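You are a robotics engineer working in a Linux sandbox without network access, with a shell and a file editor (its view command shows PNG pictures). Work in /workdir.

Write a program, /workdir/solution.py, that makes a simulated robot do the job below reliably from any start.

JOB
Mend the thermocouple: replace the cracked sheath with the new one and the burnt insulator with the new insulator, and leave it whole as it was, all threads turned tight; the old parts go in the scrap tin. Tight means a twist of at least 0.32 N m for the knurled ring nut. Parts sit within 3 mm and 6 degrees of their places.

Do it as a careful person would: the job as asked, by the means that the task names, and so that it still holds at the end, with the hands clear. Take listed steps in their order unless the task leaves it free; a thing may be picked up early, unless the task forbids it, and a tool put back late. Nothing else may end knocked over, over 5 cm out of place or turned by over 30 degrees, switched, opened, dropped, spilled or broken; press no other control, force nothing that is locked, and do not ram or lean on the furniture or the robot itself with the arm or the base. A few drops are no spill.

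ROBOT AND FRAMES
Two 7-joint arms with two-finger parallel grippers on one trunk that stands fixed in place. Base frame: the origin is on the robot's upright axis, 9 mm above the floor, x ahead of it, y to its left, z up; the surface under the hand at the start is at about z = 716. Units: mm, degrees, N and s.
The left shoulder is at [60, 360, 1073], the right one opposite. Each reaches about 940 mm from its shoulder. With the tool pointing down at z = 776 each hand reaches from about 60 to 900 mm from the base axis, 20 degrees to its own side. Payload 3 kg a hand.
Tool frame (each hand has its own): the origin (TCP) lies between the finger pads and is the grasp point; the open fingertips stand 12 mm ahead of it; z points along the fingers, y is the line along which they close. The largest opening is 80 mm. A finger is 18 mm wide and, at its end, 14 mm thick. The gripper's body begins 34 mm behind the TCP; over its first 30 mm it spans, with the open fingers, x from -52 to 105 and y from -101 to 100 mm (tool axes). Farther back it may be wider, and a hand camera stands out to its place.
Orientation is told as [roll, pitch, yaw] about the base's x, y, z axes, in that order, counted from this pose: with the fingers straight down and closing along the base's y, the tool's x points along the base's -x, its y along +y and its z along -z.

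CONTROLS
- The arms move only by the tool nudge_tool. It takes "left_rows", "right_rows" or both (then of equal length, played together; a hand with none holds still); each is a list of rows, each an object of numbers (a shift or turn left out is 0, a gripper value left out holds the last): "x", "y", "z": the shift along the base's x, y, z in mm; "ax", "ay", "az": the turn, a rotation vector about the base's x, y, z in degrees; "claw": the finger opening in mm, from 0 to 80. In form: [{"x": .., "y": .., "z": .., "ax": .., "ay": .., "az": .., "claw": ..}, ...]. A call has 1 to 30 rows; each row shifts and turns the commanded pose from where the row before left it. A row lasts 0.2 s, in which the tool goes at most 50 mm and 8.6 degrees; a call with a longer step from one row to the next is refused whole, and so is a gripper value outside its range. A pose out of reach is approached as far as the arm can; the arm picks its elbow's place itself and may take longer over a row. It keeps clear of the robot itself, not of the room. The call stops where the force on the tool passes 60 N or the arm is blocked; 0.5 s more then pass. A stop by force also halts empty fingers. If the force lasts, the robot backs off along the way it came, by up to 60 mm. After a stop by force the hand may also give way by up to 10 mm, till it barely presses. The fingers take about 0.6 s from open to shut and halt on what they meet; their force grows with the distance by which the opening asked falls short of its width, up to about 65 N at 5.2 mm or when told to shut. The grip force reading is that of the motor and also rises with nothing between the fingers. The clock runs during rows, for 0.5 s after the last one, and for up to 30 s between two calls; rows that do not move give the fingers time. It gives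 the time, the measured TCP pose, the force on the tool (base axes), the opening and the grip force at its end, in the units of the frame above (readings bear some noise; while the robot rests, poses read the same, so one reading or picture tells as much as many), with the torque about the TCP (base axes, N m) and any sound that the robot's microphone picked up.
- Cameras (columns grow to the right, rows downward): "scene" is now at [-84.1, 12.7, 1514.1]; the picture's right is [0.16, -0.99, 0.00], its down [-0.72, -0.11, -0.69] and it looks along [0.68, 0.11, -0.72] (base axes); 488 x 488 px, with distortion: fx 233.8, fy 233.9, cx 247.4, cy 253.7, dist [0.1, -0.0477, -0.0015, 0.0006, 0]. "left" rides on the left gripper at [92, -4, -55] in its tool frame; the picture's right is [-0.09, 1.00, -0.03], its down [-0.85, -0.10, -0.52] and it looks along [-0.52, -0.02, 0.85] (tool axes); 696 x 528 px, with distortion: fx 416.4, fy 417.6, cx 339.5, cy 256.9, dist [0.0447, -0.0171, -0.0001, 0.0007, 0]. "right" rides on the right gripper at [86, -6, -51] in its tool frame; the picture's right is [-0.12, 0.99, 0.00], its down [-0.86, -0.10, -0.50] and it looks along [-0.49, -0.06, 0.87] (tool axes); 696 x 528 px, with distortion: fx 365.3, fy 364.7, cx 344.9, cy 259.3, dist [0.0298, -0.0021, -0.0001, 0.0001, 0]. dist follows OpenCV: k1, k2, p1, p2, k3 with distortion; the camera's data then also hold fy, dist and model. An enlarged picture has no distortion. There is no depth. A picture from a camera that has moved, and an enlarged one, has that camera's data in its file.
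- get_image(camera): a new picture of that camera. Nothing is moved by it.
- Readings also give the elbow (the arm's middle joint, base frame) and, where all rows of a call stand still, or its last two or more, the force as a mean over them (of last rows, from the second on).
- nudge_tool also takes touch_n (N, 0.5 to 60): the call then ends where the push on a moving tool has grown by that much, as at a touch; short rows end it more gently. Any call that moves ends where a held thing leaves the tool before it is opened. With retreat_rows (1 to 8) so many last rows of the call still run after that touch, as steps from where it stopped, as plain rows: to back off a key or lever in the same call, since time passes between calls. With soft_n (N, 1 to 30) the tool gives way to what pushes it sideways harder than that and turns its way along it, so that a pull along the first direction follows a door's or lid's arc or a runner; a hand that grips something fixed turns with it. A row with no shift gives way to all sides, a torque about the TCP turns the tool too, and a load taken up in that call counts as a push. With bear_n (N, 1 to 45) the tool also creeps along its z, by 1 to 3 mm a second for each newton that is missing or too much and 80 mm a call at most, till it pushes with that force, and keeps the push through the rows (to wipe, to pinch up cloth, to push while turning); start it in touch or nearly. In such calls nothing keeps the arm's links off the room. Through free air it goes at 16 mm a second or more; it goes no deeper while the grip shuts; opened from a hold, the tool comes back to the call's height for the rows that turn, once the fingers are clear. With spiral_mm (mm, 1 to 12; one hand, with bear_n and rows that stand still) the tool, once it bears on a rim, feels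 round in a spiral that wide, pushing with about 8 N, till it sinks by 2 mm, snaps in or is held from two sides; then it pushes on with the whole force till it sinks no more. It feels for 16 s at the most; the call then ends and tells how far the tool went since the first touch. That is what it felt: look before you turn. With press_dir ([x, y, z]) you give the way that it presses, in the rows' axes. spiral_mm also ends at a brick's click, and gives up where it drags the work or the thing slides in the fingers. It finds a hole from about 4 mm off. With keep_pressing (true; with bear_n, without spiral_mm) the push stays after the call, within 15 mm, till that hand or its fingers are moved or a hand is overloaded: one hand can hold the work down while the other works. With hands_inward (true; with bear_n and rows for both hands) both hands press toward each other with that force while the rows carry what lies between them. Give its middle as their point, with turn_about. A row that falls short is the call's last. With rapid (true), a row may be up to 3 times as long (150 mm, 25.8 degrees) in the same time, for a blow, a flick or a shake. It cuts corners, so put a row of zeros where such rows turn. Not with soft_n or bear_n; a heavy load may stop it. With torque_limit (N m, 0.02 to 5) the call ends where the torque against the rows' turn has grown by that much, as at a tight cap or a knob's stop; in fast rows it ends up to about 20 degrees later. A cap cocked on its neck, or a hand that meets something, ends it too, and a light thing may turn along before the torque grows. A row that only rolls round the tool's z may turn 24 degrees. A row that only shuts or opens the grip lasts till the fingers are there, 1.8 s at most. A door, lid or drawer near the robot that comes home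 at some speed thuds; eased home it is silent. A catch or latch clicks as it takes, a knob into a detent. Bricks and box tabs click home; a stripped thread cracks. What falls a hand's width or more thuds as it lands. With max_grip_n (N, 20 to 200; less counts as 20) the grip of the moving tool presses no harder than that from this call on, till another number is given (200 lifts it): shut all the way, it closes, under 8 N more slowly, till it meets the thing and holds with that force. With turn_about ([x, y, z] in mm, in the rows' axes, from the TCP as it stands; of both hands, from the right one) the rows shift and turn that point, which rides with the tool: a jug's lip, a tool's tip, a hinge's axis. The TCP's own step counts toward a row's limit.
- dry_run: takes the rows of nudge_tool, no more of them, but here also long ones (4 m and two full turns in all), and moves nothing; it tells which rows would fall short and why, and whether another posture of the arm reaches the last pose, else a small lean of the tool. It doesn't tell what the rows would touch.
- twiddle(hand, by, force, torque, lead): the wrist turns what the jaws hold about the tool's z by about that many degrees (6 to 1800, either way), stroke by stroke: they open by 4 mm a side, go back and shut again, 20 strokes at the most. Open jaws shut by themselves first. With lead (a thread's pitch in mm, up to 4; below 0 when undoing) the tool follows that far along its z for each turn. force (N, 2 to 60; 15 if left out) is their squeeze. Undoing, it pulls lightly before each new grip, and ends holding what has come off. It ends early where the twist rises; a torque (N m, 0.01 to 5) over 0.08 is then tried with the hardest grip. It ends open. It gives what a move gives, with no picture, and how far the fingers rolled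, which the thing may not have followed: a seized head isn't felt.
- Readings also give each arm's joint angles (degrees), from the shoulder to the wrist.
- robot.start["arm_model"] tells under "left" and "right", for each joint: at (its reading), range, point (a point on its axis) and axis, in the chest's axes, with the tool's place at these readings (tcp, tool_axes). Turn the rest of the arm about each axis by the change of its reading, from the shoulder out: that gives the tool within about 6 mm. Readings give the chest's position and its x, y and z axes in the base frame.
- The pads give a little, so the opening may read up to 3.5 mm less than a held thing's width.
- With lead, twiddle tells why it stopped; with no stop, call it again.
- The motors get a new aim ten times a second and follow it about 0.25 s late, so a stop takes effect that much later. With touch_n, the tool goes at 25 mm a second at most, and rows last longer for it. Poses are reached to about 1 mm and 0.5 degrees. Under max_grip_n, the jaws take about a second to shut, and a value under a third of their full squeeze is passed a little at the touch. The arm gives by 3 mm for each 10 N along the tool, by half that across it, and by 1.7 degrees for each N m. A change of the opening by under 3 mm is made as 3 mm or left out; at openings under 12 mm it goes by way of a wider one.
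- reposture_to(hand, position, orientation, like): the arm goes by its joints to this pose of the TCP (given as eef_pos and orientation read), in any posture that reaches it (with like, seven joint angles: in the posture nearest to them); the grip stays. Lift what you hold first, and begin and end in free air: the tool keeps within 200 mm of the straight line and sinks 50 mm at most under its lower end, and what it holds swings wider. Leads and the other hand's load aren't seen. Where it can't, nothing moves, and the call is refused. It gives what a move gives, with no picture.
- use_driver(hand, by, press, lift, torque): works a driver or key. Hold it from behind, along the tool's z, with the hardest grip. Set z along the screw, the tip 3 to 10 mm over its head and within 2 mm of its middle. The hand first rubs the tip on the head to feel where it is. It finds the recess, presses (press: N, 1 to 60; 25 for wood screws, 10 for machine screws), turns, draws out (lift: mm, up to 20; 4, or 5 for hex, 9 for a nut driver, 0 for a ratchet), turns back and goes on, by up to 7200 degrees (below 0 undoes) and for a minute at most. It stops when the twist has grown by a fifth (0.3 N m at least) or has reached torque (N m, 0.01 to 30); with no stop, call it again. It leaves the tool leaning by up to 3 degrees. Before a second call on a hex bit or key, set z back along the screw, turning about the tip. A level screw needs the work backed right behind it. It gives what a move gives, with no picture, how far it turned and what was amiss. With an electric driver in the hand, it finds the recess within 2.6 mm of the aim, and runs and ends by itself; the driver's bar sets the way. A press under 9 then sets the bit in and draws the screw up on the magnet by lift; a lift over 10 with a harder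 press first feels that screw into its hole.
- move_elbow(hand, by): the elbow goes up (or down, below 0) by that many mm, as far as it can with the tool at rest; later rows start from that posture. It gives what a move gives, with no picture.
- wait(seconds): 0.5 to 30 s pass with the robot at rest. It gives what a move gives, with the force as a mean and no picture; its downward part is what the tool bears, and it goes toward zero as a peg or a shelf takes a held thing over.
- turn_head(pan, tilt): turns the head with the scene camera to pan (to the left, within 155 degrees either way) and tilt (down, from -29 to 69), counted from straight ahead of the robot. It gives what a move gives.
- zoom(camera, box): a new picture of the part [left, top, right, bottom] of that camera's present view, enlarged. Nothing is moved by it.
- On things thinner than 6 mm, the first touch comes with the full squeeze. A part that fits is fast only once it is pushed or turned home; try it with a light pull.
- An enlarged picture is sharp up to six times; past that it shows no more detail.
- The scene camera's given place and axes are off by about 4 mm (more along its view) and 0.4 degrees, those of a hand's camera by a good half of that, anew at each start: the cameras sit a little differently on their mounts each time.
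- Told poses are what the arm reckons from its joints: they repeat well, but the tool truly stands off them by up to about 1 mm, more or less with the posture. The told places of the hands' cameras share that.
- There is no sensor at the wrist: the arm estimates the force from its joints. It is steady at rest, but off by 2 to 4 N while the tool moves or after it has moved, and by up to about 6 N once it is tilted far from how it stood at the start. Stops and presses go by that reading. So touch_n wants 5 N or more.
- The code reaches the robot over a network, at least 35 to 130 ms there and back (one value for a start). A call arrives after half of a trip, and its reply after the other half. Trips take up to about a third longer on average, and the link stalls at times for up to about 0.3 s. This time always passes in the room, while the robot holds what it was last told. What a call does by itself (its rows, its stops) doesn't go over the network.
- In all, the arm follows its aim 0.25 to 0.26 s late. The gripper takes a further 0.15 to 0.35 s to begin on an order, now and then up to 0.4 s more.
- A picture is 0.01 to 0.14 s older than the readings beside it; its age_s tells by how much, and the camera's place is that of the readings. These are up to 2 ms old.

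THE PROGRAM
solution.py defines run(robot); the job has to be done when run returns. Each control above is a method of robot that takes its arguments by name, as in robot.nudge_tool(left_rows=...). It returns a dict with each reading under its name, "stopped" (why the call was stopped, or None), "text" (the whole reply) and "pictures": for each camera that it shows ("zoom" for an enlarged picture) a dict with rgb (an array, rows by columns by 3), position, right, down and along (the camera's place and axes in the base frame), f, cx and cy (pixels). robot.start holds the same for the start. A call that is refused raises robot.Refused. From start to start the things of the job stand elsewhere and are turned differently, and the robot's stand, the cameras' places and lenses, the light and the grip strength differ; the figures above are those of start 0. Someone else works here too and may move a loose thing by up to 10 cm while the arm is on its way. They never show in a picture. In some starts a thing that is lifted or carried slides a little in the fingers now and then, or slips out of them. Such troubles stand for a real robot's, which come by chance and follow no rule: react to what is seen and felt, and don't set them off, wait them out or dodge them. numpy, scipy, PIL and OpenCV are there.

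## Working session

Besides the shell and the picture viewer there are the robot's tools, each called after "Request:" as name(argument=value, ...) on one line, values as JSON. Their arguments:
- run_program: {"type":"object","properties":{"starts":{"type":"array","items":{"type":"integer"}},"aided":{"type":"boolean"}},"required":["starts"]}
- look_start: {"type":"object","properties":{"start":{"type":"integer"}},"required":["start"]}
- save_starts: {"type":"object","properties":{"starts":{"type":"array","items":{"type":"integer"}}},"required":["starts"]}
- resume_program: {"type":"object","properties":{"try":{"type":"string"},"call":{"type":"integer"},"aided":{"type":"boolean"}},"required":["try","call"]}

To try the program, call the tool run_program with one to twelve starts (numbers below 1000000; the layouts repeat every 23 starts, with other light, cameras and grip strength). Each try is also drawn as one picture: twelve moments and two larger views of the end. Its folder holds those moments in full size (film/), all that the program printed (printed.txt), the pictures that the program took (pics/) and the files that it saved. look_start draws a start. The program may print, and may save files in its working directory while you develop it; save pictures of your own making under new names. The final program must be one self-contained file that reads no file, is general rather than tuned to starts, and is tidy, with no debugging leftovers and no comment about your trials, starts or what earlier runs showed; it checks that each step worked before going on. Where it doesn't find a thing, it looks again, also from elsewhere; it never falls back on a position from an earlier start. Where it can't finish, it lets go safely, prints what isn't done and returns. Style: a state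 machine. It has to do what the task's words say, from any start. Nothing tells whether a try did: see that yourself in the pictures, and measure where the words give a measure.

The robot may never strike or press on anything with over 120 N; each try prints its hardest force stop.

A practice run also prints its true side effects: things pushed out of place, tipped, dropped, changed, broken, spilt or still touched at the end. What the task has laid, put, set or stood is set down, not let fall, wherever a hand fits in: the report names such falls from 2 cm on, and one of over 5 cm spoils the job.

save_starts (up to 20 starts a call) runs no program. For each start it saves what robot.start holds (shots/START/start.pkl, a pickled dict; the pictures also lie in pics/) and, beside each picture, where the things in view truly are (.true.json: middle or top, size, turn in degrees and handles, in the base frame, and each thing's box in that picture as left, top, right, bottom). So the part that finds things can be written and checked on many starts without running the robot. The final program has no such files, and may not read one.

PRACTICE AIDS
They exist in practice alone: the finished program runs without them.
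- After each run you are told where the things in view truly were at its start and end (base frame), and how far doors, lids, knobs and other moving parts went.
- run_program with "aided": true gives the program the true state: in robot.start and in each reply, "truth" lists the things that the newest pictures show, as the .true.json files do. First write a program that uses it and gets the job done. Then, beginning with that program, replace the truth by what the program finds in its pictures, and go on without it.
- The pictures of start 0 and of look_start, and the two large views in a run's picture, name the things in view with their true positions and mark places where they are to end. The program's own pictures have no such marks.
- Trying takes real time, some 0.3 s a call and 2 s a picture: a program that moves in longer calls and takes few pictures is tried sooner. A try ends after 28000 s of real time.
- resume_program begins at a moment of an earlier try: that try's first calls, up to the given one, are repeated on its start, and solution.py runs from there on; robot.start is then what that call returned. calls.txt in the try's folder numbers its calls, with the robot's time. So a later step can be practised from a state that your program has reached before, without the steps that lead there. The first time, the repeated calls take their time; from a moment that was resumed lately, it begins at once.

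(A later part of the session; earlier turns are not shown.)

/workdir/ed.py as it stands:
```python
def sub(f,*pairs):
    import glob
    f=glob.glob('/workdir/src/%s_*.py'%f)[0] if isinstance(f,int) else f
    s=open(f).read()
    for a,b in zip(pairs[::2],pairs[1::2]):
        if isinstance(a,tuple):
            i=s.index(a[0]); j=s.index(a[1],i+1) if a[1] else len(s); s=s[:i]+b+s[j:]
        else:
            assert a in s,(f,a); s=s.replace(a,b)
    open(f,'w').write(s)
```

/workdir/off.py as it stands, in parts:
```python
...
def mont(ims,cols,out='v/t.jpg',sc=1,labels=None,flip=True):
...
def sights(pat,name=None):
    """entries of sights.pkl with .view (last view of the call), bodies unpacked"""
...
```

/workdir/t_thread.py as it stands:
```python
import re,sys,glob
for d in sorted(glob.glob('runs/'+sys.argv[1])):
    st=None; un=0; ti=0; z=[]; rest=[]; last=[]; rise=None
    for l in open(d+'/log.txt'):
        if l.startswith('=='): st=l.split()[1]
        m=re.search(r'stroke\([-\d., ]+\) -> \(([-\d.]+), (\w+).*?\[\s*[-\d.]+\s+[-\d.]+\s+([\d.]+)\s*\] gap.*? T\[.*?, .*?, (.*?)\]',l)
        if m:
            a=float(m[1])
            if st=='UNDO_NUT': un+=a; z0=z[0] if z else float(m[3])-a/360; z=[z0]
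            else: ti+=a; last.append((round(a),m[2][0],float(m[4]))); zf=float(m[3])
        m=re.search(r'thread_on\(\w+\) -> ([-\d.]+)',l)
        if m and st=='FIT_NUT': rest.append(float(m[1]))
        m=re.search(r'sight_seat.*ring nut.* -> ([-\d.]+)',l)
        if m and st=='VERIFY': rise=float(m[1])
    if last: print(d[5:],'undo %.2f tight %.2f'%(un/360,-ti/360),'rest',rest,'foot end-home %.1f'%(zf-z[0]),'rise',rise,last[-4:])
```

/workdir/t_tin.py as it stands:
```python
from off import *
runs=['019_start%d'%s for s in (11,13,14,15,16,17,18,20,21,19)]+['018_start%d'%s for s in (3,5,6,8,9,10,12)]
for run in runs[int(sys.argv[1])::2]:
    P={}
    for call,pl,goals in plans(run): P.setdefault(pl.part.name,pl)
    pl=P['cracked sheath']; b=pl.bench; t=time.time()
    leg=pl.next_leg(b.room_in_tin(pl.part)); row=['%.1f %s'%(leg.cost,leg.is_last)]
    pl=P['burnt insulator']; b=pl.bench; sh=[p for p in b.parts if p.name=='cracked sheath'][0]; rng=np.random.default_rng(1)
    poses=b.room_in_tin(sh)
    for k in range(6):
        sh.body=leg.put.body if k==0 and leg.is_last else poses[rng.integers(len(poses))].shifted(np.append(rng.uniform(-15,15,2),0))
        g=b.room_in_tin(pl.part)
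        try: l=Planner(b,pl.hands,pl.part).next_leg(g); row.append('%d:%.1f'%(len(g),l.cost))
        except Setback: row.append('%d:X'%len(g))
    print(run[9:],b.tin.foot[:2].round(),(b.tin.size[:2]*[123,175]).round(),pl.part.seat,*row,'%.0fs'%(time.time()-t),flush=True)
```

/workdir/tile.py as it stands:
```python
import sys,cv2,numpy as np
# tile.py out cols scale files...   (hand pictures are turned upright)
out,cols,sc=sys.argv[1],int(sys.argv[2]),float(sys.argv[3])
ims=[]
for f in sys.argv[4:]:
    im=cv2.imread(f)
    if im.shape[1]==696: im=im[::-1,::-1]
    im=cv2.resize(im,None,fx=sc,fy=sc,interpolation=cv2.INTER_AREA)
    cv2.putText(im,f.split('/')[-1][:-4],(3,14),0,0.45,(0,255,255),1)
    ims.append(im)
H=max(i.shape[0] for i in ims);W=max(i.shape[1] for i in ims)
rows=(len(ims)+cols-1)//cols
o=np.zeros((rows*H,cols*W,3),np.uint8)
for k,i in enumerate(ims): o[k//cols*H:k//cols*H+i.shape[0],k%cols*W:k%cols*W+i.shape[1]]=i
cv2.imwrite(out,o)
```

Request:
run_program(starts=[19,65,11,59,61,63,45,50,53,48], aided=true)

```text
start 19: the program ran to its end; ended at 1059 s after 564 calls; force stops 0; side effects: none; picture: runs/021_start19/film.png
truly, at the start (base frame, mm): insulator middle [848.0, -92.0, 732.0], turned -107.0 degrees; sheath middle [622.0, 147.0, 783.0], turned -10.0 degrees; knurled ring nut middle [770.0, -86.0, 782.0], turned -91.0 degrees; cracked sheath middle [770.0, -86.0, 826.0], turned -91.0 degrees; scrap tin top [785.0, -359.0, 729.0], turned -144.0 degrees; peg board middle [636.0, 103.0, 740.0], turned -104.0 degrees
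truly, at the end (base frame, mm): sheath middle [769.0, -85.0, 826.0], turned -86.0 degrees; knurled ring nut middle [770.0, -86.0, 782.0], turned -113.0 degrees; cracked sheath middle [803.0, -346.0, 742.0], turned 119.0 degrees; burnt insulator middle [744.0, -390.0, 740.0], turned -61.0 degrees; scrap tin top [785.0, -360.0, 729.0], turned -144.0 degrees
DONE 0

start 65: the program ran to its end; ended at 1050 s after 543 calls; force stops 0; side effects: none; picture: runs/021_start65/film.png
truly, at the start (base frame, mm): insulator middle [848.0, -101.0, 732.0], turned -104.0 degrees; sheath middle [622.0, 147.0, 783.0], turned -10.0 degrees; knurled ring nut middle [770.0, -85.0, 782.0], turned -91.0 degrees; cracked sheath middle [770.0, -85.0, 826.0], turned -91.0 degrees; scrap tin top [785.0, -359.0, 729.0], turned -144.0 degrees; peg board middle [636.0, 103.0, 740.0], turned -104.0 degrees
truly, at the end (base frame, mm): sheath middle [770.0, -85.0, 826.0], turned -55.0 degrees; knurled ring nut middle [770.0, -85.0, 782.0], turned -41.0 degrees; cracked sheath middle [803.0, -347.0, 742.0], turned 119.0 degrees; burnt insulator middle [743.0, -391.0, 740.0], turned -90.0 degrees; scrap tin top [785.0, -359.0, 729.0], turned -144.0 degrees
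DONE 0

start 11: the program ran to its end; ended at 1218 s after 643 calls; force stops 0; side effects: none; picture: runs/021_start11/film.png
truly, at the start (base frame, mm): insulator middle [699.0, 245.0, 730.0], turned 105.0 degrees; sheath middle [683.0, 187.0, 763.0], turned -1.0 degrees; knurled ring nut middle [750.0, 70.0, 775.0], turned -92.0 degrees; cracked sheath middle [750.0, 70.0, 819.0], turned -92.0 degrees; scrap tin top [814.0, -193.0, 723.0], turned -57.0 degrees; scrap tin middle [814.0, -193.0, 736.0], turned -57.0 degrees; peg board middle [743.0, 365.0, 734.0], turned -87.0 degrees
truly, at the end (base frame, mm): sheath middle [750.0, 70.0, 819.0], turned -62.0 degrees; knurled ring nut middle [750.0, 70.0, 775.0], turned 134.0 degrees; cracked sheath middle [827.0, -210.0, 737.0], turned 30.0 degrees; burnt insulator middle [788.0, -153.0, 735.0], turned -60.0 degrees; scrap tin top [814.0, -193.0, 723.0], turned -57.0 degrees
DONE 1

start 59: the program ran to its end; ended at 1313 s after 691 calls; force stops 0; side effects: none; picture: runs/021_start59/film.png
truly, at the start (base frame, mm): insulator middle [751.0, 234.0, 740.0], turned 13.0 degrees; sheath middle [678.0, 360.0, 786.0], turned -172.0 degrees; knurled ring nut middle [791.0, 111.0, 785.0], turned -76.0 degrees; cracked sheath middle [791.0, 111.0, 829.0], turned -76.0 degrees; scrap tin top [834.0, -98.0, 732.0], turned -112.0 degrees; peg board middle [732.0, 372.0, 743.0], turned -76.0 degrees
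truly, at the end (base frame, mm): sheath middle [791.0, 110.0, 829.0], turned 96.0 degrees; knurled ring nut middle [791.0, 111.0, 785.0], turned 175.0 degrees; cracked sheath middle [826.0, -119.0, 745.0], turned 104.0 degrees; burnt insulator middle [838.0, -63.0, 743.0], turned -106.0 degrees; scrap tin top [834.0, -98.0, 732.0], turned -112.0 degrees
DONE 0

start 61: the program ran to its end; ended at 1087 s after 585 calls; force stops 0; side effects: none; picture: runs/021_start61/film.png
truly, at the start (base frame, mm): insulator middle [753.0, 154.0, 734.0], turned 11.0 degrees; sheath middle [687.0, 0.0, 768.0], turned 118.0 degrees; knurled ring nut middle [760.0, 36.0, 780.0], turned -83.0 degrees; cracked sheath middle [760.0, 36.0, 826.0], turned -83.0 degrees; scrap tin top [791.0, -254.0, 726.0], turned -110.0 degrees; peg board middle [675.0, 295.0, 737.0], turned -79.0 degrees
truly, at the end (base frame, mm): sheath middle [760.0, 36.0, 826.0], turned 104.0 degrees; knurled ring nut middle [760.0, 36.0, 780.0], turned -53.0 degrees; cracked sheath middle [798.0, -233.0, 740.0], turned 164.0 degrees; burnt insulator middle [773.0, -302.0, 737.0], turned -160.0 degrees; scrap tin top [791.0, -254.0, 726.0], turned -110.0 degrees
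DONE 0

start 63: the program ran to its end; ended at 1179 s after 639 calls; force stops 0; side effects: none; picture: runs/021_start63/film.png
truly, at the start (base frame, mm): insulator middle [685.0, 130.0, 732.0], turned 164.0 degrees; sheath middle [755.0, 247.0, 764.0], turned 31.0 degrees; knurled ring nut middle [791.0, 127.0, 776.0], turned -82.0 degrees; cracked sheath middle [791.0, 127.0, 820.0], turned -82.0 degrees; scrap tin top [761.0, -102.0, 724.0], turned -89.0 degrees; peg board middle [727.0, 414.0, 735.0], turned -52.0 degrees; scrap tin middle [761.0, -102.0, 735.0], turned -89.0 degrees
truly, at the end (base frame, mm): sheath middle [791.0, 128.0, 820.0], turned -46.0 degrees; knurled ring nut middle [791.0, 127.0, 776.0], turned -44.0 degrees; cracked sheath middle [759.0, -74.0, 738.0], turned -2.0 degrees; burnt insulator middle [767.0, -159.0, 735.0], turned 158.0 degrees; scrap tin top [761.0, -102.0, 724.0], turned -89.0 degrees
DONE 0

start 45: the program ran to its end; ended at 1034 s after 547 calls; force stops 0; side effects: none; picture: runs/021_start45/film.png
truly, at the start (base frame, mm): insulator middle [628.0, 186.0, 729.0], turned 84.0 degrees; sheath middle [816.0, 96.0, 762.0], turned -11.0 degrees; knurled ring nut middle [757.0, -57.0, 775.0], turned -88.0 degrees; cracked sheath middle [757.0, -57.0, 819.0], turned -88.0 degrees; scrap tin top [661.0, -276.0, 722.0], turned -67.0 degrees; scrap tin middle [661.0, -276.0, 735.0], turned -67.0 degrees; peg board middle [736.0, 163.0, 733.0], turned -124.0 degrees
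truly, at the end (base frame, mm): sheath middle [757.0, -57.0, 819.0], turned -27.0 degrees; knurled ring nut middle [757.0, -57.0, 775.0], turned -75.0 degrees; cracked sheath middle [668.0, -299.0, 736.0], turned 35.0 degrees; burnt insulator middle [640.0, -228.0, 734.0], turned 18.0 degrees; scrap tin top [661.0, -276.0, 722.0], turned -67.0 degrees
DONE 1

start 50: the program ran to its end; ended at 890 s after 458 calls; force stops 0; side effects: none; picture: runs/021_start50/film.png
truly, at the start (base frame, mm): insulator middle [678.0, 185.0, 740.0], turned 165.0 degrees; sheath middle [811.0, 221.0, 790.0], turned 111.0 degrees; knurled ring nut middle [747.0, -98.0, 789.0], turned -99.0 degrees; cracked sheath middle [747.0, -98.0, 836.0], turned -99.0 degrees; scrap tin top [725.0, -270.0, 732.0], turned -107.0 degrees; peg board middle [804.0, 184.0, 744.0], turned -120.0 degrees; scrap tin middle [725.0, -270.0, 745.0], turned -107.0 degrees
truly, at the end (base frame, mm): sheath middle [747.0, -97.0, 836.0], turned 36.0 degrees; knurled ring nut middle [747.0, -98.0, 789.0], turned 64.0 degrees; cracked sheath middle [732.0, -245.0, 747.0], turned 74.0 degrees; burnt insulator middle [716.0, -302.0, 744.0], turned -39.0 degrees; scrap tin top [725.0, -270.0, 732.0], turned -107.0 degrees
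DONE 0

start 53: the program ran to its end; ended at 944 s after 482 calls; force stops 0; side effects: none; picture: runs/021_start53/film.png
truly, at the start (base frame, mm): insulator middle [839.0, -265.0, 743.0], turned -81.0 degrees; sheath middle [645.0, -13.0, 779.0], turned 34.0 degrees; knurled ring nut middle [776.0, -203.0, 792.0], turned -94.0 degrees; cracked sheath middle [776.0, -203.0, 840.0], turned -94.0 degrees; scrap tin top [641.0, -299.0, 735.0], turned 117.0 degrees; scrap tin middle [641.0, -299.0, 747.0], turned 117.0 degrees
truly, at the end (base frame, mm): sheath middle [776.0, -202.0, 840.0], turned 13.0 degrees; knurled ring nut middle [776.0, -203.0, 792.0], turned -64.0 degrees; cracked sheath middle [659.0, -318.0, 749.0], turned 29.0 degrees; burnt insulator middle [617.0, -249.0, 747.0], turned -154.0 degrees; scrap tin top [641.0, -299.0, 735.0], turned 117.0 degrees
DONE 1

start 48: the program ran to its end; ended at 1014 s after 520 calls; force stops 0; side effects: none; picture: runs/021_start48/film.png
truly, at the start (base frame, mm): insulator middle [616.0, 107.0, 747.0], turned -14.0 degrees; sheath middle [636.0, 199.0, 782.0], turned -147.0 degrees; knurled ring nut middle [755.0, 50.0, 781.0], turned -88.0 degrees; cracked sheath middle [755.0, 50.0, 828.0], turned -88.0 degrees; scrap tin top [814.0, -222.0, 724.0], turned -119.0 degrees; peg board middle [618.0, 202.0, 736.0], turned -83.0 degrees
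truly, at the end (base frame, mm): sheath middle [755.0, 50.0, 828.0], turned -162.0 degrees; knurled ring nut middle [755.0, 50.0, 781.0], turned -178.0 degrees; cracked sheath middle [826.0, -201.0, 738.0], turned 149.0 degrees; burnt insulator middle [789.0, -268.0, 736.0], turned 168.0 degrees; scrap tin top [814.0, -222.0, 724.0], turned -119.0 degrees
DONE 0
```

```bash
cd /workdir && cp -r src src_021; ./sb 021; python t_thread.py '021*'; grep -h "thread_on\|feel_round" runs/021*/log.txt | awk '{print $2,$4}' | tr '\n' ';'; grep -n "next_leg\|take(\|set_down\|sight_lo" runs/021_start19/log.txt | sed -n '12,40p' | sed 's/  */ /g' | cut -c1-230
```

```text
--- runs/021_start11
#315 threading on the new insulator and those above it: the new insulator has moved
#640 END DONE {'RESTACK': 1} cpu 55
--- runs/021_start19
#561 END DONE {} cpu 67
--- runs/021_start45
#278 threading on the new insulator and those above it: the sound insulator has moved
#544 END DONE {'RESTACK': 1} cpu 68
--- runs/021_start48
#517 END DONE {} cpu 49
--- runs/021_start50
#455 END DONE {} cpu 41
--- runs/021_start53
#259 putting on the new sheath: the right hand was stopped in row 3 (right hand): the held thing left the tool; the commanded pose is now the measured one
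#479 END DONE {'FIT_SHEATH': 1} cpu 57
--- runs/021_start59
#688 END DONE {} cpu 59
--- runs/021_start61
#582 END DONE {} cpu 54
--- runs/021_start63
#636 END DONE {} cpu 50
--- runs/021_start65
#540 END DONE {} cpu 59
021_start11 undo 7.18 tight 7.33 rest [5.91] foot end-home -2.0 rise -0.11 [(-11, 's', -1.0), (-10, 's', 0.53), (-11, 's', -0.89), (-2, 's', -1.22)]
021_start19 undo 6.51 tight 6.53 rest [4.74] foot end-home -1.5 rise 0.14 [(-60, 'N', -0.18), (-59, 'N', -0.24), (-22, 's', -0.64), (1, 's', -0.03)]
021_start45 undo 5.18 tight 5.64 rest [1.46] foot end-home -3.6 rise -0.43 [(-59, 'N', 0.38), (-59, 'N', 0.4), (-20, 's', -0.37), (-5, 's', -0.9)]
021_start48 undo 5.50 tight 5.59 rest [5.01] foot end-home -0.9 rise -0.44 [(-55, 'N', 0.25), (-56, 'N', 0.24), (-26, 's', -0.27), (0, 's', 0.69)]
021_start50 undo 5.65 tight 5.56 rest [6.03] foot end-home 0.3 rise -0.24 [(-30, 's', -1.0), (-6, 's', -0.64), (-6, 's', -0.42), (-6, 's', -0.66)]
021_start53 undo 6.06 tight 5.98 rest [3.58] foot end-home -2.7 rise -0.13 [(-75, 'N', 0.3), (-39, 's', -1.0), (-9, 's', 0.77), (0, 's', -0.26)]
021_start59 undo 6.58 tight 7.01 rest [5.01] foot end-home -1.6 rise -0.0 [(-9, 's', -0.25), (-9, 's', 0.21), (-8, 's', -0.15), (-6, 's', 0.04)]
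021_start61 undo 5.01 tight 5.27 rest [2.72] foot end-home -2.8 rise -0.21 [(-13, 's', -0.03), (-13, 's', -0.09), (-14, 's', 0.1), (-2, 's', 0.17)]
021_start63 undo 7.18 tight 7.35 rest [8.77] foot end-home 1.5 rise -1.16 [(-18, 's', -0.38), (-12, 's', 0.59), (-15, 's', -0.5), (-1, 's', 0.69)]
021_start65 undo 6.68 tight 6.55 rest [3.66] foot end-home -2.8 rise 0.1 [(-65, 'N', 0.26), (-65, 'N', 0.3), (-21, 's', -0.23), (-1, 's', -0.78)]
thread_on(left) 0.28;thread_on(left) -0.10;thread_on(left) 5.91;thread_on(left) 0.81;thread_on(left) 0.29;thread_on(right) 4.74;thread_on(right) 0.53;thread_on(right) 0.66;thread_on(right) 1.21;thread_on(right) 1.46;thread_on(right) 0.39;thread_on(right) 0.87;feel_round() 80.20;thread_on(left) 5.01;thread_on(right) 1.19;thread_on(left) 0.26;thread_on(right) 6.03;thread_on(right) 0.41;thread_on(right) RAISED;thread_on(right) -1.18;thread_on(right) 3.58;thread_on(left) 0.85;thread_on(left) -1.13;thread_on(left) -0.38;thread_on(left) -0.89;thread_on(left) 5.01;thread_on(left) 0.47;feel_round() 27.90;thread_on(left) 0.61;thread_on(left) 0.61;thread_on(left) 2.72;thread_on(right) 0.16;thread_on(left) 2.55;thread_on(left) 8.77;feel_round() 31.88;thread_on(left) -0.70;thread_on(left) 0.75;thread_on(right) 3.66;78: #277 take(<burnt insulator HELD>) -> None gap 14.4 F[ 2.6 0.8 -0.7] T[-0.08, 0.32, 0.05] err[-0.3 -0. 0.3] q[25. 54. -5. 69. 5. 57. 19.] wrist 134 m[] 0.1s
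79: #282 sight_load(right) -> None in tool: top [ 0.1 0.5 -5.1] axis lean -0.3 y -0.0 m['0.46', '0.54', '0.54'] 0.2s
80: #288 set_down(right) -> None goal B([ 743.5 -389.8 730.4] tilt 0.0@0) dz -1.4 m['0.46', '0.54', '0.54'] 0.2s
81: #291 sight_loose(right, <burnt insulator SCRAPPED>, h-180/l30.0, 45) -> None B([ 743.7 -390. 729.8] tilt 0.0@0) m['0.62', '0.62'] 0.3s
83: #291 next_leg((B([769.7 -85.7 828.3] tilt 0.0@0)), (40 items), None) -> Leg(20.2 right (77, 11.7, (0, 0, -3.8)) S(3.9 [846. -93. 738.] h-167/l-13.0 q[18. 80. 2. 41. -4. 46. 8.]) -> S(0.3 [642. -78. 738.] h-150/l-13.0 q[ 44. 47
84: #293 sight_loose(right, <new insulator LOOSE>, h-167/l-13.0) -> None B([857.9 -95.8 733.7] tilt 90.0@163) m['0.66', '0.66', '10.88'] 0.3s
85: #293 next_leg((B([769.7 -85.7 828.3] tilt 0.0@0)), (40 items), None) -> Leg(20.2 right (77, 11.7, (0, 0, -3.8)) S(3.9 [846. -93. 737.] h-157/l-13.0 q[16. 80. 5. 41. -5. 46. -3.]) -> S(0.3 [642. -79. 738.] h-140/l-13.0 q[ 41. 4
86: #298 take(<new insulator HELD>) -> None gap 13.4 F[1.2 0.2 2.2] T[0.07, 0.17, -0.04] err[ 0. -0.2 0.6] q[19. 79. -0. 42. 2. 46. -5.] wrist 70 m['0.66', '10.80'] 0.2s
87: #305 set_down(right) -> None goal B([653.4 -78. 734.1] tilt 90.0@180) dz 0.1 m[] 0.1s
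88: #305 next_leg((B([769.7 -85.7 828.3] tilt 0.0@0)), (40 items), None) -> Leg(5.9 left (60, 10, (0, 0, -6.5)) S(0.4 [637. -78. 739.] h180/l-30.0 q[ 32. 54. 5. 91. -67. 23. 95.]) -> S(2.9 [764. -86. 844.] h0/l60.0 q[ 34. 58. 0. 7
89: #310 sight_loose(left, <new insulator LOOSE>, h180/l-30.0) -> None B([634.6 -82.4 733.5] tilt 90.0@40) m['0.69', '0.36', '0.69', '10.82'] 0.5s
90: #310 next_leg((B([769.7 -85.7 828.3] tilt 0.0@0)), (40 items), None) -> Leg(5.9 left (60, 10, (0, 0, -6.5)) S(0.7 [640. -78. 739.] h-140/l-30.0 q[ 68. 66. -34. 81. 1. 39. 91.]) -> S(3.1 [764. -86. 844.] h0/l60.0 q[ 34. 58. 0. 
91: #315 take(<new insulator HELD>) -> None gap 13.3 F[0.3 0.1 0. ] T[-0.13, -0.09, 0.18] err[ 0.3 0.3 -0.2] q[ 36. 60. 9. 78. -52. 51. 116.] wrist 122 m['0.62', '10.62'] 0.2s
92: #319 sight_load(left) -> None in tool: top [9.6 0.1 2.1] axis lean 59.8 y 0.1 m['0.61', '0.61', '0.61'] 0.2s
97: #330 next_leg((B([769.7 -85.7 782.6] tilt 0.0@0)), (18 items), None) -> Leg(2.9 left (22, 13, (0, 0, 0)) S(0.2 [621. 147. 817.] h30/l22.0 q[ 14. 30. 7. 121. -54. 25. -81.]) -> S(2.6 [770. -86. 858.] h0/l22.0 q[ 30. 61. 6. 59. 
98: #332 sight_loose(left, <new sheath LOOSE>, h30/l22.0) -> None B([620.9 146.3 740.3] tilt 0.0@0) m['0.63', '0.63', '10.79'] 0.3s
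99: #332 next_leg((B([769.7 -85.7 782.6] tilt 0.0@0)), (18 items), None) -> Leg(2.7 left (22, 13, (0, 0, 0)) S(0.1 [621. 146. 816.] h45/l22.0 q[ 16. 30. 7. 118. -49. 32. -71.]) -> S(2.4 [770. -86. 858.] h-30/l22.0 q[ 30. 59. 3. 65
100: #337 take(<new sheath HELD>) -> None gap 23.9 F[0.5 0.8 2.2] T[-0.21, -0.04, 0.06] err[ 0.3 0. -1. ] q[ 16. 31. 7. 118. -49. 32. -71.] wrist 208 m['0.70', '10.65'] 0.2s
101: #341 sight_load(left) -> None in tool: top [ 5.4 0. -12.6] axis lean 22.0 y -0.2 m['0.22', '0.47', '0.47'] 0.2s
107: #352 next_leg((B([769.7 -85.7 773.1] tilt 0.0@0)), (Grip(lean=50, depth=6, offset=(0.0, 0.0, 0.0), cost=0.0, skew=0.0)), (right)) -> Leg(3.0 right (50, 6, (0.0, 0.0, 0.0)) S(0.3 [ 655. -176. 740.] h90/l50.0 q[ 8. 47. -1. 104.
108: #357 sight_loose(right, <ring nut LOOSE>, h90/l50.0) -> None B([ 655. -176.8 724.6] tilt 0.0@0) m['0.78', '0.78', '10.82'] 0.4s
109: #357 next_leg((B([769.7 -85.7 773.1] tilt 0.0@0)), (Grip(lean=50, depth=6, offset=(0.0, 0.0, 0.0), cost=0.0, skew=0.0)), (right)) -> Leg(2.2 right (50, 6, (0.0, 0.0, 0.0)) S(0.0 [ 655. -177. 739.] h90/l50.0 q[ 8. 48. -1. 104.
110: #362 take(<ring nut HELD>) -> None gap 43.7 F[1.8 3.4 0.7] T[-0.03, 0.27, 0.0] err[ 0.5 -0.2 0.3] q[ 7. 48. -0. 103. 74. 53. 37.] wrist 68 m['0.80', '10.94'] 0.2s
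111: #365 sight_load(right) -> None in tool: top [ 4.8 0. -3. ] axis lean 50.1 y 0.1 m['0.45', '0.74', '0.74'] 0.2s
158: #559 sight_loose(right, <cracked sheath SCRAPPED>, h-180/l30.0, 45) -> None B([ 840.9 -324.1 746.5] tilt 92.5@-150) m['0.52', '0.52'] 0.4s
159: #561 sight_loose(right, <burnt insulator SCRAPPED>, h-180/l30.0, 45) -> None B([ 743.9 -390.1 730.2] tilt 0.0@0) m['0.65', '0.65'] 0.3s
```

View /workdir/runs/021_start19/film.png

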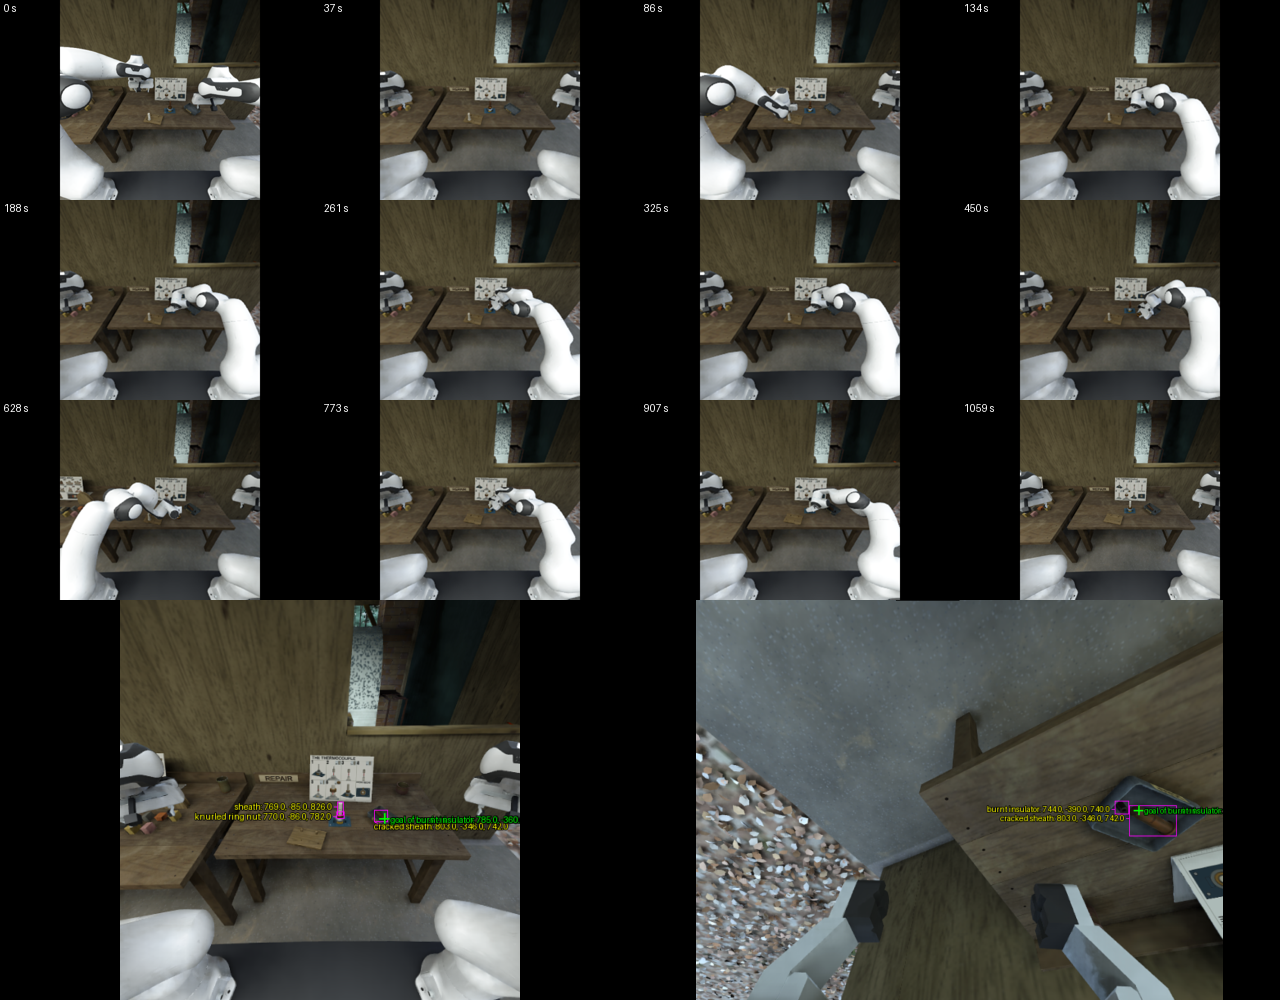

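```bash
cd /workdir && cat > t_v.py <<'E'
from off import *
ims=[]
for o in sights('021_start19'):
    if o.call in (293,310,319) or (o.name=='sight_seat' and o.call<335): ims.append(np.clip(o.view.rgb*1.2,0,255).astype(np.uint8))
mont(ims[:4],2,sc=0.8)
E
./py t_v.py; ls runs | head -14 | tr '\n' ' '; ls runs/00[1-3]*/pics | head -60 | tr '\n' ' '; ls v
```

```text
002_start1 004_start0 005_start0 007_start0 008_start0 009_start0 010_start0 011_start0 012_start0 013_start0 014_start0 014_start1 014_start10 014_start11 000_left.json 000_left.png 000_right.json 000_right.png 000_scene.json 000_scene.png a.jpg
ma.jpg
mb.jpg
mc.jpg
t.jpg
t2.jpg
```

View /workdir/v/t.jpg

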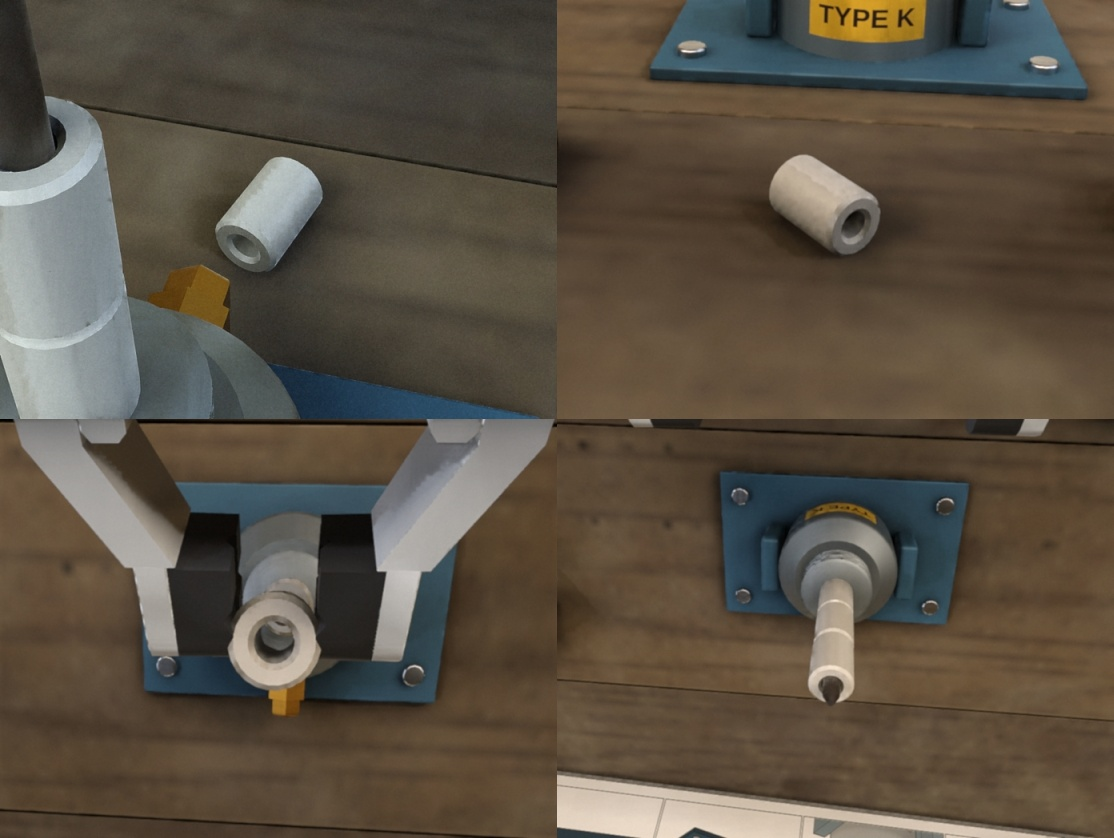

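```bash
cd /workdir && ls runs/004_start0/pics runs/005_start0/pics runs/007_start0/pics 2>/dev/null | grep png | tr '\n' ' '; python tile.py v/t.jpg 4 0.45 $(ls runs/00[45]_start0/pics/*zoom*.png | head -12)
```

```text
000_left.png 000_right.png 000_scene.png 001_zoom.png 004_left.png 005_zoom.png 006_left.png 007_zoom.png 010_left.png 000_left.png 000_right.png 000_scene.png 002_scene.png 007_scene.png 008_zoom.png 011_scene.png 012_zoom.png 017_scene.png 018_zoom.png 022_scene.png 023_zoom.png 025_scene.png 026_zoom.png 000_left.png 000_right.png 000_scene.png 007_right.png 008_zoom.png 012_right.png 018_right.png 025_right.png 031_right.png 037_right.png 044_right.png 047_right.png 048_zoom.png 
```

View /workdir/v/t.jpg

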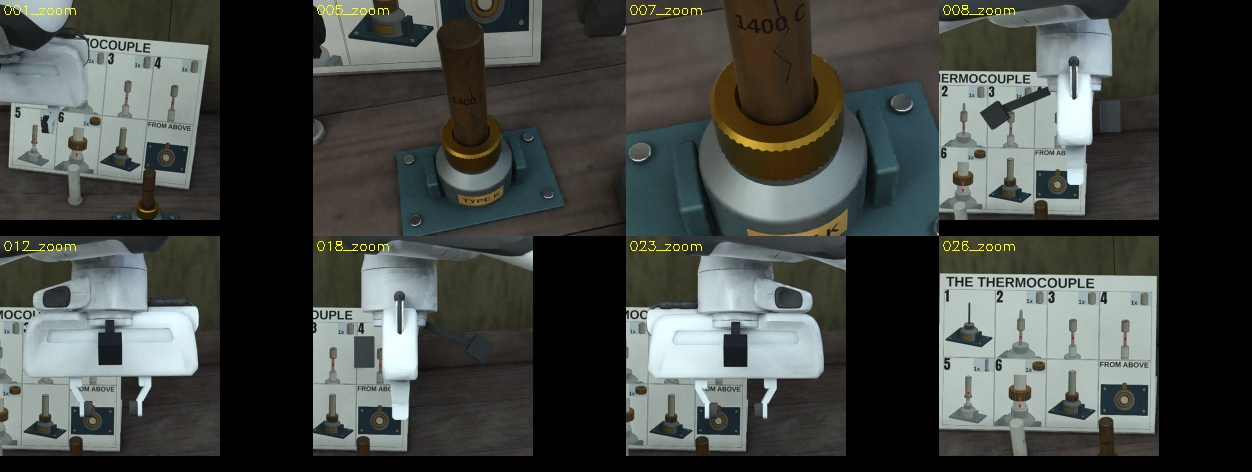

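```bash
cd /workdir && ./py show.py 021_start53 251 260 sheath | cut -c1-200; ./lg 021_start53 259 320 200; ./lg 021_start48 318 345 200 | grep -v stroke;  grep -B3 feel_round runs/021_start6[15]/log.txt | sed 's/  */ /g' | cut -c1-220
```

```text
251 nudge_tool r 12 rows sum [-117.4  181.2  -10.8    1.9   14.9   15. ] claw [] {}
     t495 [630.0, -6.2, 916.4] [-0.2, -0.4, 0.1] F[-1.1, 0.8, -0.2] T[0.0, -0.07, 0.04] gap 60.4 
252 zoom {'camera': 'right', 'box': [163, 51, 567, 358]}
        sheath [645.0, -13.0, 779.0] [34.0, 32.0, 97.0]
        cracked sheath [659.0, -318.0, 749.0] [34.0, 32.0, 97.0]
253 nudge_tool r 7 rows sum [ 15.8  -6.7 -57.9   0.    0.    0. ] claw [] {}
     t499 [646.1, -13.4, 858.8] [0.0, 0.0, 0.2] F[-0.6, 0.3, 1.1] T[0.09, -0.04, -0.04] gap 60.4 
254 nudge_tool r 1 rows sum [0 0 0 0 0 0] claw [39.63377940817047] {}
     t500 [646.1, -13.4, 858.7] [0.0, 0.0, 0.2] F[-0.6, 0.3, 1.0] T[0.11, -0.05, -0.04] gap 39.5 
255 zoom {'camera': 'right', 'box': [162, 73, 607, 411]}
        sheath [645.0, -13.0, 779.0] [34.0, 32.0, 97.0]
        cracked sheath [659.0, -318.0, 749.0] [34.0, 32.0, 97.0]
256 nudge_tool r 8 rows sum [  0.   0. -38.   0.   0.   0.] claw [] {'touch_n': 8}
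     t502 [646.5, -13.2, 821.0] [0.0, -0.1, 0.2] F[0.3, 2.0, -0.8] T[-0.07, 0.04, -0.02] gap 39.5 
257 nudge_tool r 1 rows sum [0 0 0 0 0 0] claw [0.0] {}
     t504 [646.5, -13.3, 821.0] [0.0, 0.0, 0.2] F[0.3, 2.1, -0.8] T[-0.06, 0.04, -0.02] gap 25.8 
258 nudge_tool r 2 rows sum [ 0.  0. 10.  0.  0.  0.] claw [] {'touch_n': 45}
     t505 [645.9, -13.7, 830.4] [0.0, 0.0, 0.2] F[-0.6, 2.2, -3.6] T[-0.14, -0.04, -0.07] gap 25.8 
259 nudge_tool r 16 rows sum [ 130.3 -188.9  159.     0.    -0.1  -15. ] claw [] {}
     t506 [645.7, -12.6, 932.4] [0.0, -0.1, 0.1] F[-2.2, 1.0, -0.3] T[-0.1, -0.22, 0.04] gap 0.0 stopped in row 3 (right hand): the held thing left the tool; the comma
260 nudge_tool l 1 rows sum [0 0 0 0 0 0] claw [] {}
     t507 [390.2, 549.9, 1113.5] [0.1, -0.1, 30.1] F[-0.9, -0.3, 0.0] T[0.23, -0.17, 0.09] gap 60.0 
 #259 thread_on(right) -> RAISED gap 0.0 F[-2.2 1 -0.3] T[-0.1, -0.22, 0.04] err[0 0 0] q[26 31 5 95 -3 54 33]
Setback while putting on the new sheath: the right hand was stopped in row 3 (right hand): the held thing left the tool; the commanded pose is now the measured one
== RECOVER #259 t=506 cpu=36
 #266 sight_seat(right, <new sheath MOUNTED>, h-180/l-15.0) -> inf m[0.10]
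 #268 sight_seat(right, <new sheath MOUNTED>, h110/l-15.0) -> inf m[0.11]
 #287 sight_loose(right, <new sheath LOOSE>, h-180/l-15.0) B([653.5 -12.4 735.6]) m[0.69, 0.69, 10.75]
== FIT_SHEATH #287 t=565 cpu=46
 #287 next_leg((B([775.9 -202.1 795.1])), (18 items), None) -> Leg(2.2 right (0, 13, (0, 0, 0)) S(0.1 [654 -12 818] h-180/l0.0 q[32 43 -2 94 2 44 29]) -> S(1.8 [776 -202 877] h165/l0.0 q[14 45 -2 79 2
 #289 sight_loose(right, <new sheath LOOSE>, h-180/l0.0) B([654.5 -12.5 735.4]) m[0.70, 0.70, 10.84]
 #289 next_leg((B([775.9 -202.1 795.1])), (18 items), None) -> Leg(2.1 right (0, 13, (0, 0, 0)) S(0.1 [654 -12 817] h-180/l0.0 q[32 43 -2 93 2 44 29]) -> S(1.8 [776 -202 877] h165/l0.0 q[14 45 -2 79 2
 #294 take(<new sheath HELD>) gap 25.6 F[-0.7 -1.3 2.1] T[0.29, 0.01, 0.06] err[-0.3 0.1 -0.1] q[20 44 12 93 -12 44 37] wrist 231 m[0.70, 10.83]
 #297 sight_load(right) in tool: top [-1.1 -0.7 -11 ] axis lean -0.5 y 0.2 m[0.55, 0.34, 0.55]
 #299 sight_tip(right) -> [0.5 -0.4 0 ] m[0.67]
 #304 thread_on(right) -> -1.18 gap 25.6 F[-2 0 1.1] T[0.01, -0.1, 0.04] err[0.2 0.2 0.6] q[8 45 6 80 -6 55 30] m[0.55, 0.34, 0.55, 0.67]
 #309 sight_seat(right, <new sheath MOUNTED>, h165/l0.0) -> 0.99 m[0.55, 10.34]
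== FIT_NUT #309 t=599 cpu=50
 #309 stroke(B([775.9 -202.1 784.9])) -> Leg(2.7 right (50, 6, (0.0, 0.0, 0.0)) S(0.0 [776 -202 800] h35/l50.0 q[13 47 0 93 117 18 47]) -> S(0.0 [776 -202 800] h110/l50.0 q[4 69 -6 53 52 84 53]) True)
 #309 next_leg((B([775.9 -202.1 784.9])), (Grip(lean=50, depth=6, offset=(0.0, 0.0, 0.0), cost=0.0, skew=0.0)), (right)) -> Leg(2.4 right (50, 6, (0.0, 0.0, 0.0)) S(0.2 [769 -430 746] h90/l50.0 q[-14 
 #311 sight_loose(right, <ring nut LOOSE>, h90/l50.0) B([771 -431.8 731.9]) m[0.67, 0.67, 10.93]
 #311 next_leg((B([775.9 -202.1 784.9])), (Grip(lean=50, depth=6, offset=(0.0, 0.0, 0.0), cost=0.0, skew=0.0)), (right)) -> Leg(2.1 right (50, 6, (0.0, 0.0, 0.0)) S(0.1 [771 -432 747] h90/l50.0 q[-14 
 #315 take(<ring nut HELD>) gap 46.4 F[0.4 -2.2 -1.3] T[0.25, 0.07, 0.09] err[0.5 -0 0.5] q[-23 70 10 61 39 73 52] wrist 86 m[0.74, 10.96]
 #318 sight_load(right) in tool: top [4.7 -1.2 -2.7] axis lean 49.9 y -0.1 m[0.71, 0.71, 0.71]
 #320 sight_tip(right) -> [0.1 -0.2 0 ] m[0.74]
 #320 feel_round() -> 80.20 gap 46.0 F[-0.7 -0.6 -0.2] T[0.05, -0.02, 0.36] err[0 0 0] q[10 54 20 85 100 10 49]
 #323 thread_on(left) -> 5.01 gap 46.0 F[1.1 -4 -0.2] T[0.1, 0.16, 0.11] err[-0.6 -1.3 0 ] q[10 55 20 85 101 10 48] m[0.66, 0.72, 0.72, 0.85]
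== TIGHTEN #323 t=642 cpu=43
runs/021_start61/log.txt- #312 take(<sound insulator HELD>) -> None gap 13.7 F[-1.3 0.1 0.4] T[0.08, -0.3, -0.1] err[-0.2 0.4 0.4] q[38. 51. -2. 91. 2. 38. 81.] wrist 167 m['0.76', '10.91'] 0.2s
runs/021_start61/log.txt- #315 sight_load(left) -> None in tool: top [ 1.1 0.4 -4.3] axis lean 0.1 y -0.1 m['0.39', '0.48', '0.48'] 0.2s
runs/021_start61/log.txt- #317 sight_tip(left) -> [0.2 0.5 0. ] m['0.63'] 0.1s
runs/021_start61/log.txt: #321 feel_round() -> 27.90 gap 13.7 F[-1.7 -1.3 -0.9] T[0.11, -0.19, -0.09] err[0. 0. 0.] q[26. 56. -1. 66. 1. 58. 54.] stopped in row 3 (left hand): it sank and bears again, or is held from two
--
runs/021_start65/log.txt- #304 take(<new insulator HELD>) -> None gap 12.9 F[-1. -1.4 0.8] T[0.15, 0.05, 0.24] err[ 0.3 -0. 0.3] q[ 30. 58. 14. 83. -62. 46. 113.] wrist 119 m['0.67', '10.76'] 0.2s
runs/021_start65/log.txt- #308 sight_load(left) -> None in tool: top [9.2 1. 1.8] axis lean 60.1 y 0.1 m['0.53', '0.66', '0.66'] 0.2s
runs/021_start65/log.txt- #310 sight_tip(left) -> [-0. 0. 0.] m['0.16'] 0.1s
runs/021_start65/log.txt: #314 feel_round() -> 31.88 gap 12.9 F[-1.2 -0.8 -2.7] T[0.15, -0.15, 0.04] err[0. 0. 0.] q[ 30. 57. 8. 74. -106. 34. -59.] stopped in row 3 (left hand): it sank and bears again, or is held from 
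```

```bash
cd /workdir && cat build.py && diff -rq src src_021; python - <<'E'
from ed import sub
sub(6,'itertools.product(range(-28, 29, 14), range(-54, 55, 18))','itertools.product(range(-26, 27, 13), range(-48, 49, 16))')
E
./par t_tin.py; awk 'length>100{print FILENAME":"FNR": "length}' src/*.py; python -m pyflakes --version; python -m pycodestyle --version
```

```text
import sys,glob
s=''.join(open(f).read() for f in sorted(glob.glob('src/*.py')))
for d in sys.argv[1:]: s+=open(f'dev/{d}.py').read()
open('solution.py','w').write(s.rstrip('\n')+'\n')
3 [751.  19.] [121. 174.] 55.7 5.5 True 15:6.3 11:6.3 13:6.6 10:6.4 11:7.3 10:6.3 10s
5 [703.  71.] [126. 172.] 55.7 5.4 True 6:6.0 13:5.8 12:5.9 7:7.4 11:5.8 8:6.3 10s
6 [ 768. -199.] [127. 170.] 78.4 6.2 True 15:5.9 14:6.1 14:6.0 10:6.3 13:6.0 9:6.2 18s
8 [ 681. -188.] [123. 166.] 78.4 4.9 True 5:4.9 12:4.7 13:4.4 9:4.6 10:4.6 8:5.0 14s
9 [ 670. -179.] [120. 162.] 55.7 5.6 True 6:6.7 10:6.4 8:6.9 13:6.3 10:6.5 13:6.2 15s
10 [ 790. -366.] [123. 158.] 55.7 5.8 True 8:6.8 12:6.1 10:6.3 9:7.4 12:6.2 5:10.7 15s
11 [ 813. -194.] [127. 159.] 101.1 6.1 True 6:5.2 13:4.0 13:4.1 11:4.1 10:4.2 12:4.1 17s
12 [ 801. -364.] [119. 170.] 101.1 6.5 True 11:2.9 13:2.8 7:4.9 7:2.9 10:2.9 6:4.1 12s
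13 [835. -97.] [120. 161.] 55.7 7.3 True 15:7.3 13:8.7 11:7.3 11:7.6 13:8.2 8:10.0 16s
14 [ 693. -241.] [128. 178.] 78.4 5.5 True 7:4.5 12:4.3 11:4.6 10:4.9 10:4.4 9:4.8 15s
15 [ 793. -254.] [109. 169.] 78.4 7.0 True 6:8.2 10:6.3 9:5.9 9:6.0 8:6.2 5:6.7 15s
16 [697. -66.] [120. 176.] 78.4 5.7 True 6:4.7 11:4.1 10:4.2 11:4.3 9:4.1 6:4.9 15s
17 [759. -95.] [126. 177.] 101.1 6.0 True 15:5.0 14:3.1 14:5.9 10:3.9 12:3.2 8:6.1 16s
18 [ 754. -206.] [120. 162.] 55.7 8.0 True 10:6.6 9:6.7 9:6.7 8:6.7 8:6.8 8:6.7 10s
19 [ 786. -359.] [122. 171.] 101.1 5.8 True 6:2.8 13:2.6 9:2.7 15:2.5 15:2.5 9:2.7 7s
20 [ 732. -241.] [110. 170.] 78.4 8.9 True 5:7.0 10:6.3 10:6.7 10:6.8 9:6.3 7:7.2 16s
21 [ 773. -236.] [113. 173.] 78.4 6.9 True 6:5.1 12:5.0 10:5.1 11:5.0 12:5.0 5:5.3 21s
src/2_arm.py:25: 101
src/4_shapes.py:216: 101
src/5_survey.py:293: 105
src/5_survey.py:310: 101
src/6_bench.py:120: 101
src/7_planner.py:224: 103
src/8_worker.py:123: 106
src/8_worker.py:131: 101
src/9_job.py:72: 104
src/9_job.py:122: 107
src/9_job.py:159: 102
src/9_job.py:161: 101
src/9_job.py:162: 109
src/9_job.py:255: 101
src/9_job.py:268: 107
python3.13: No module named pyflakes
python3.13: No module named pycodestyle
```

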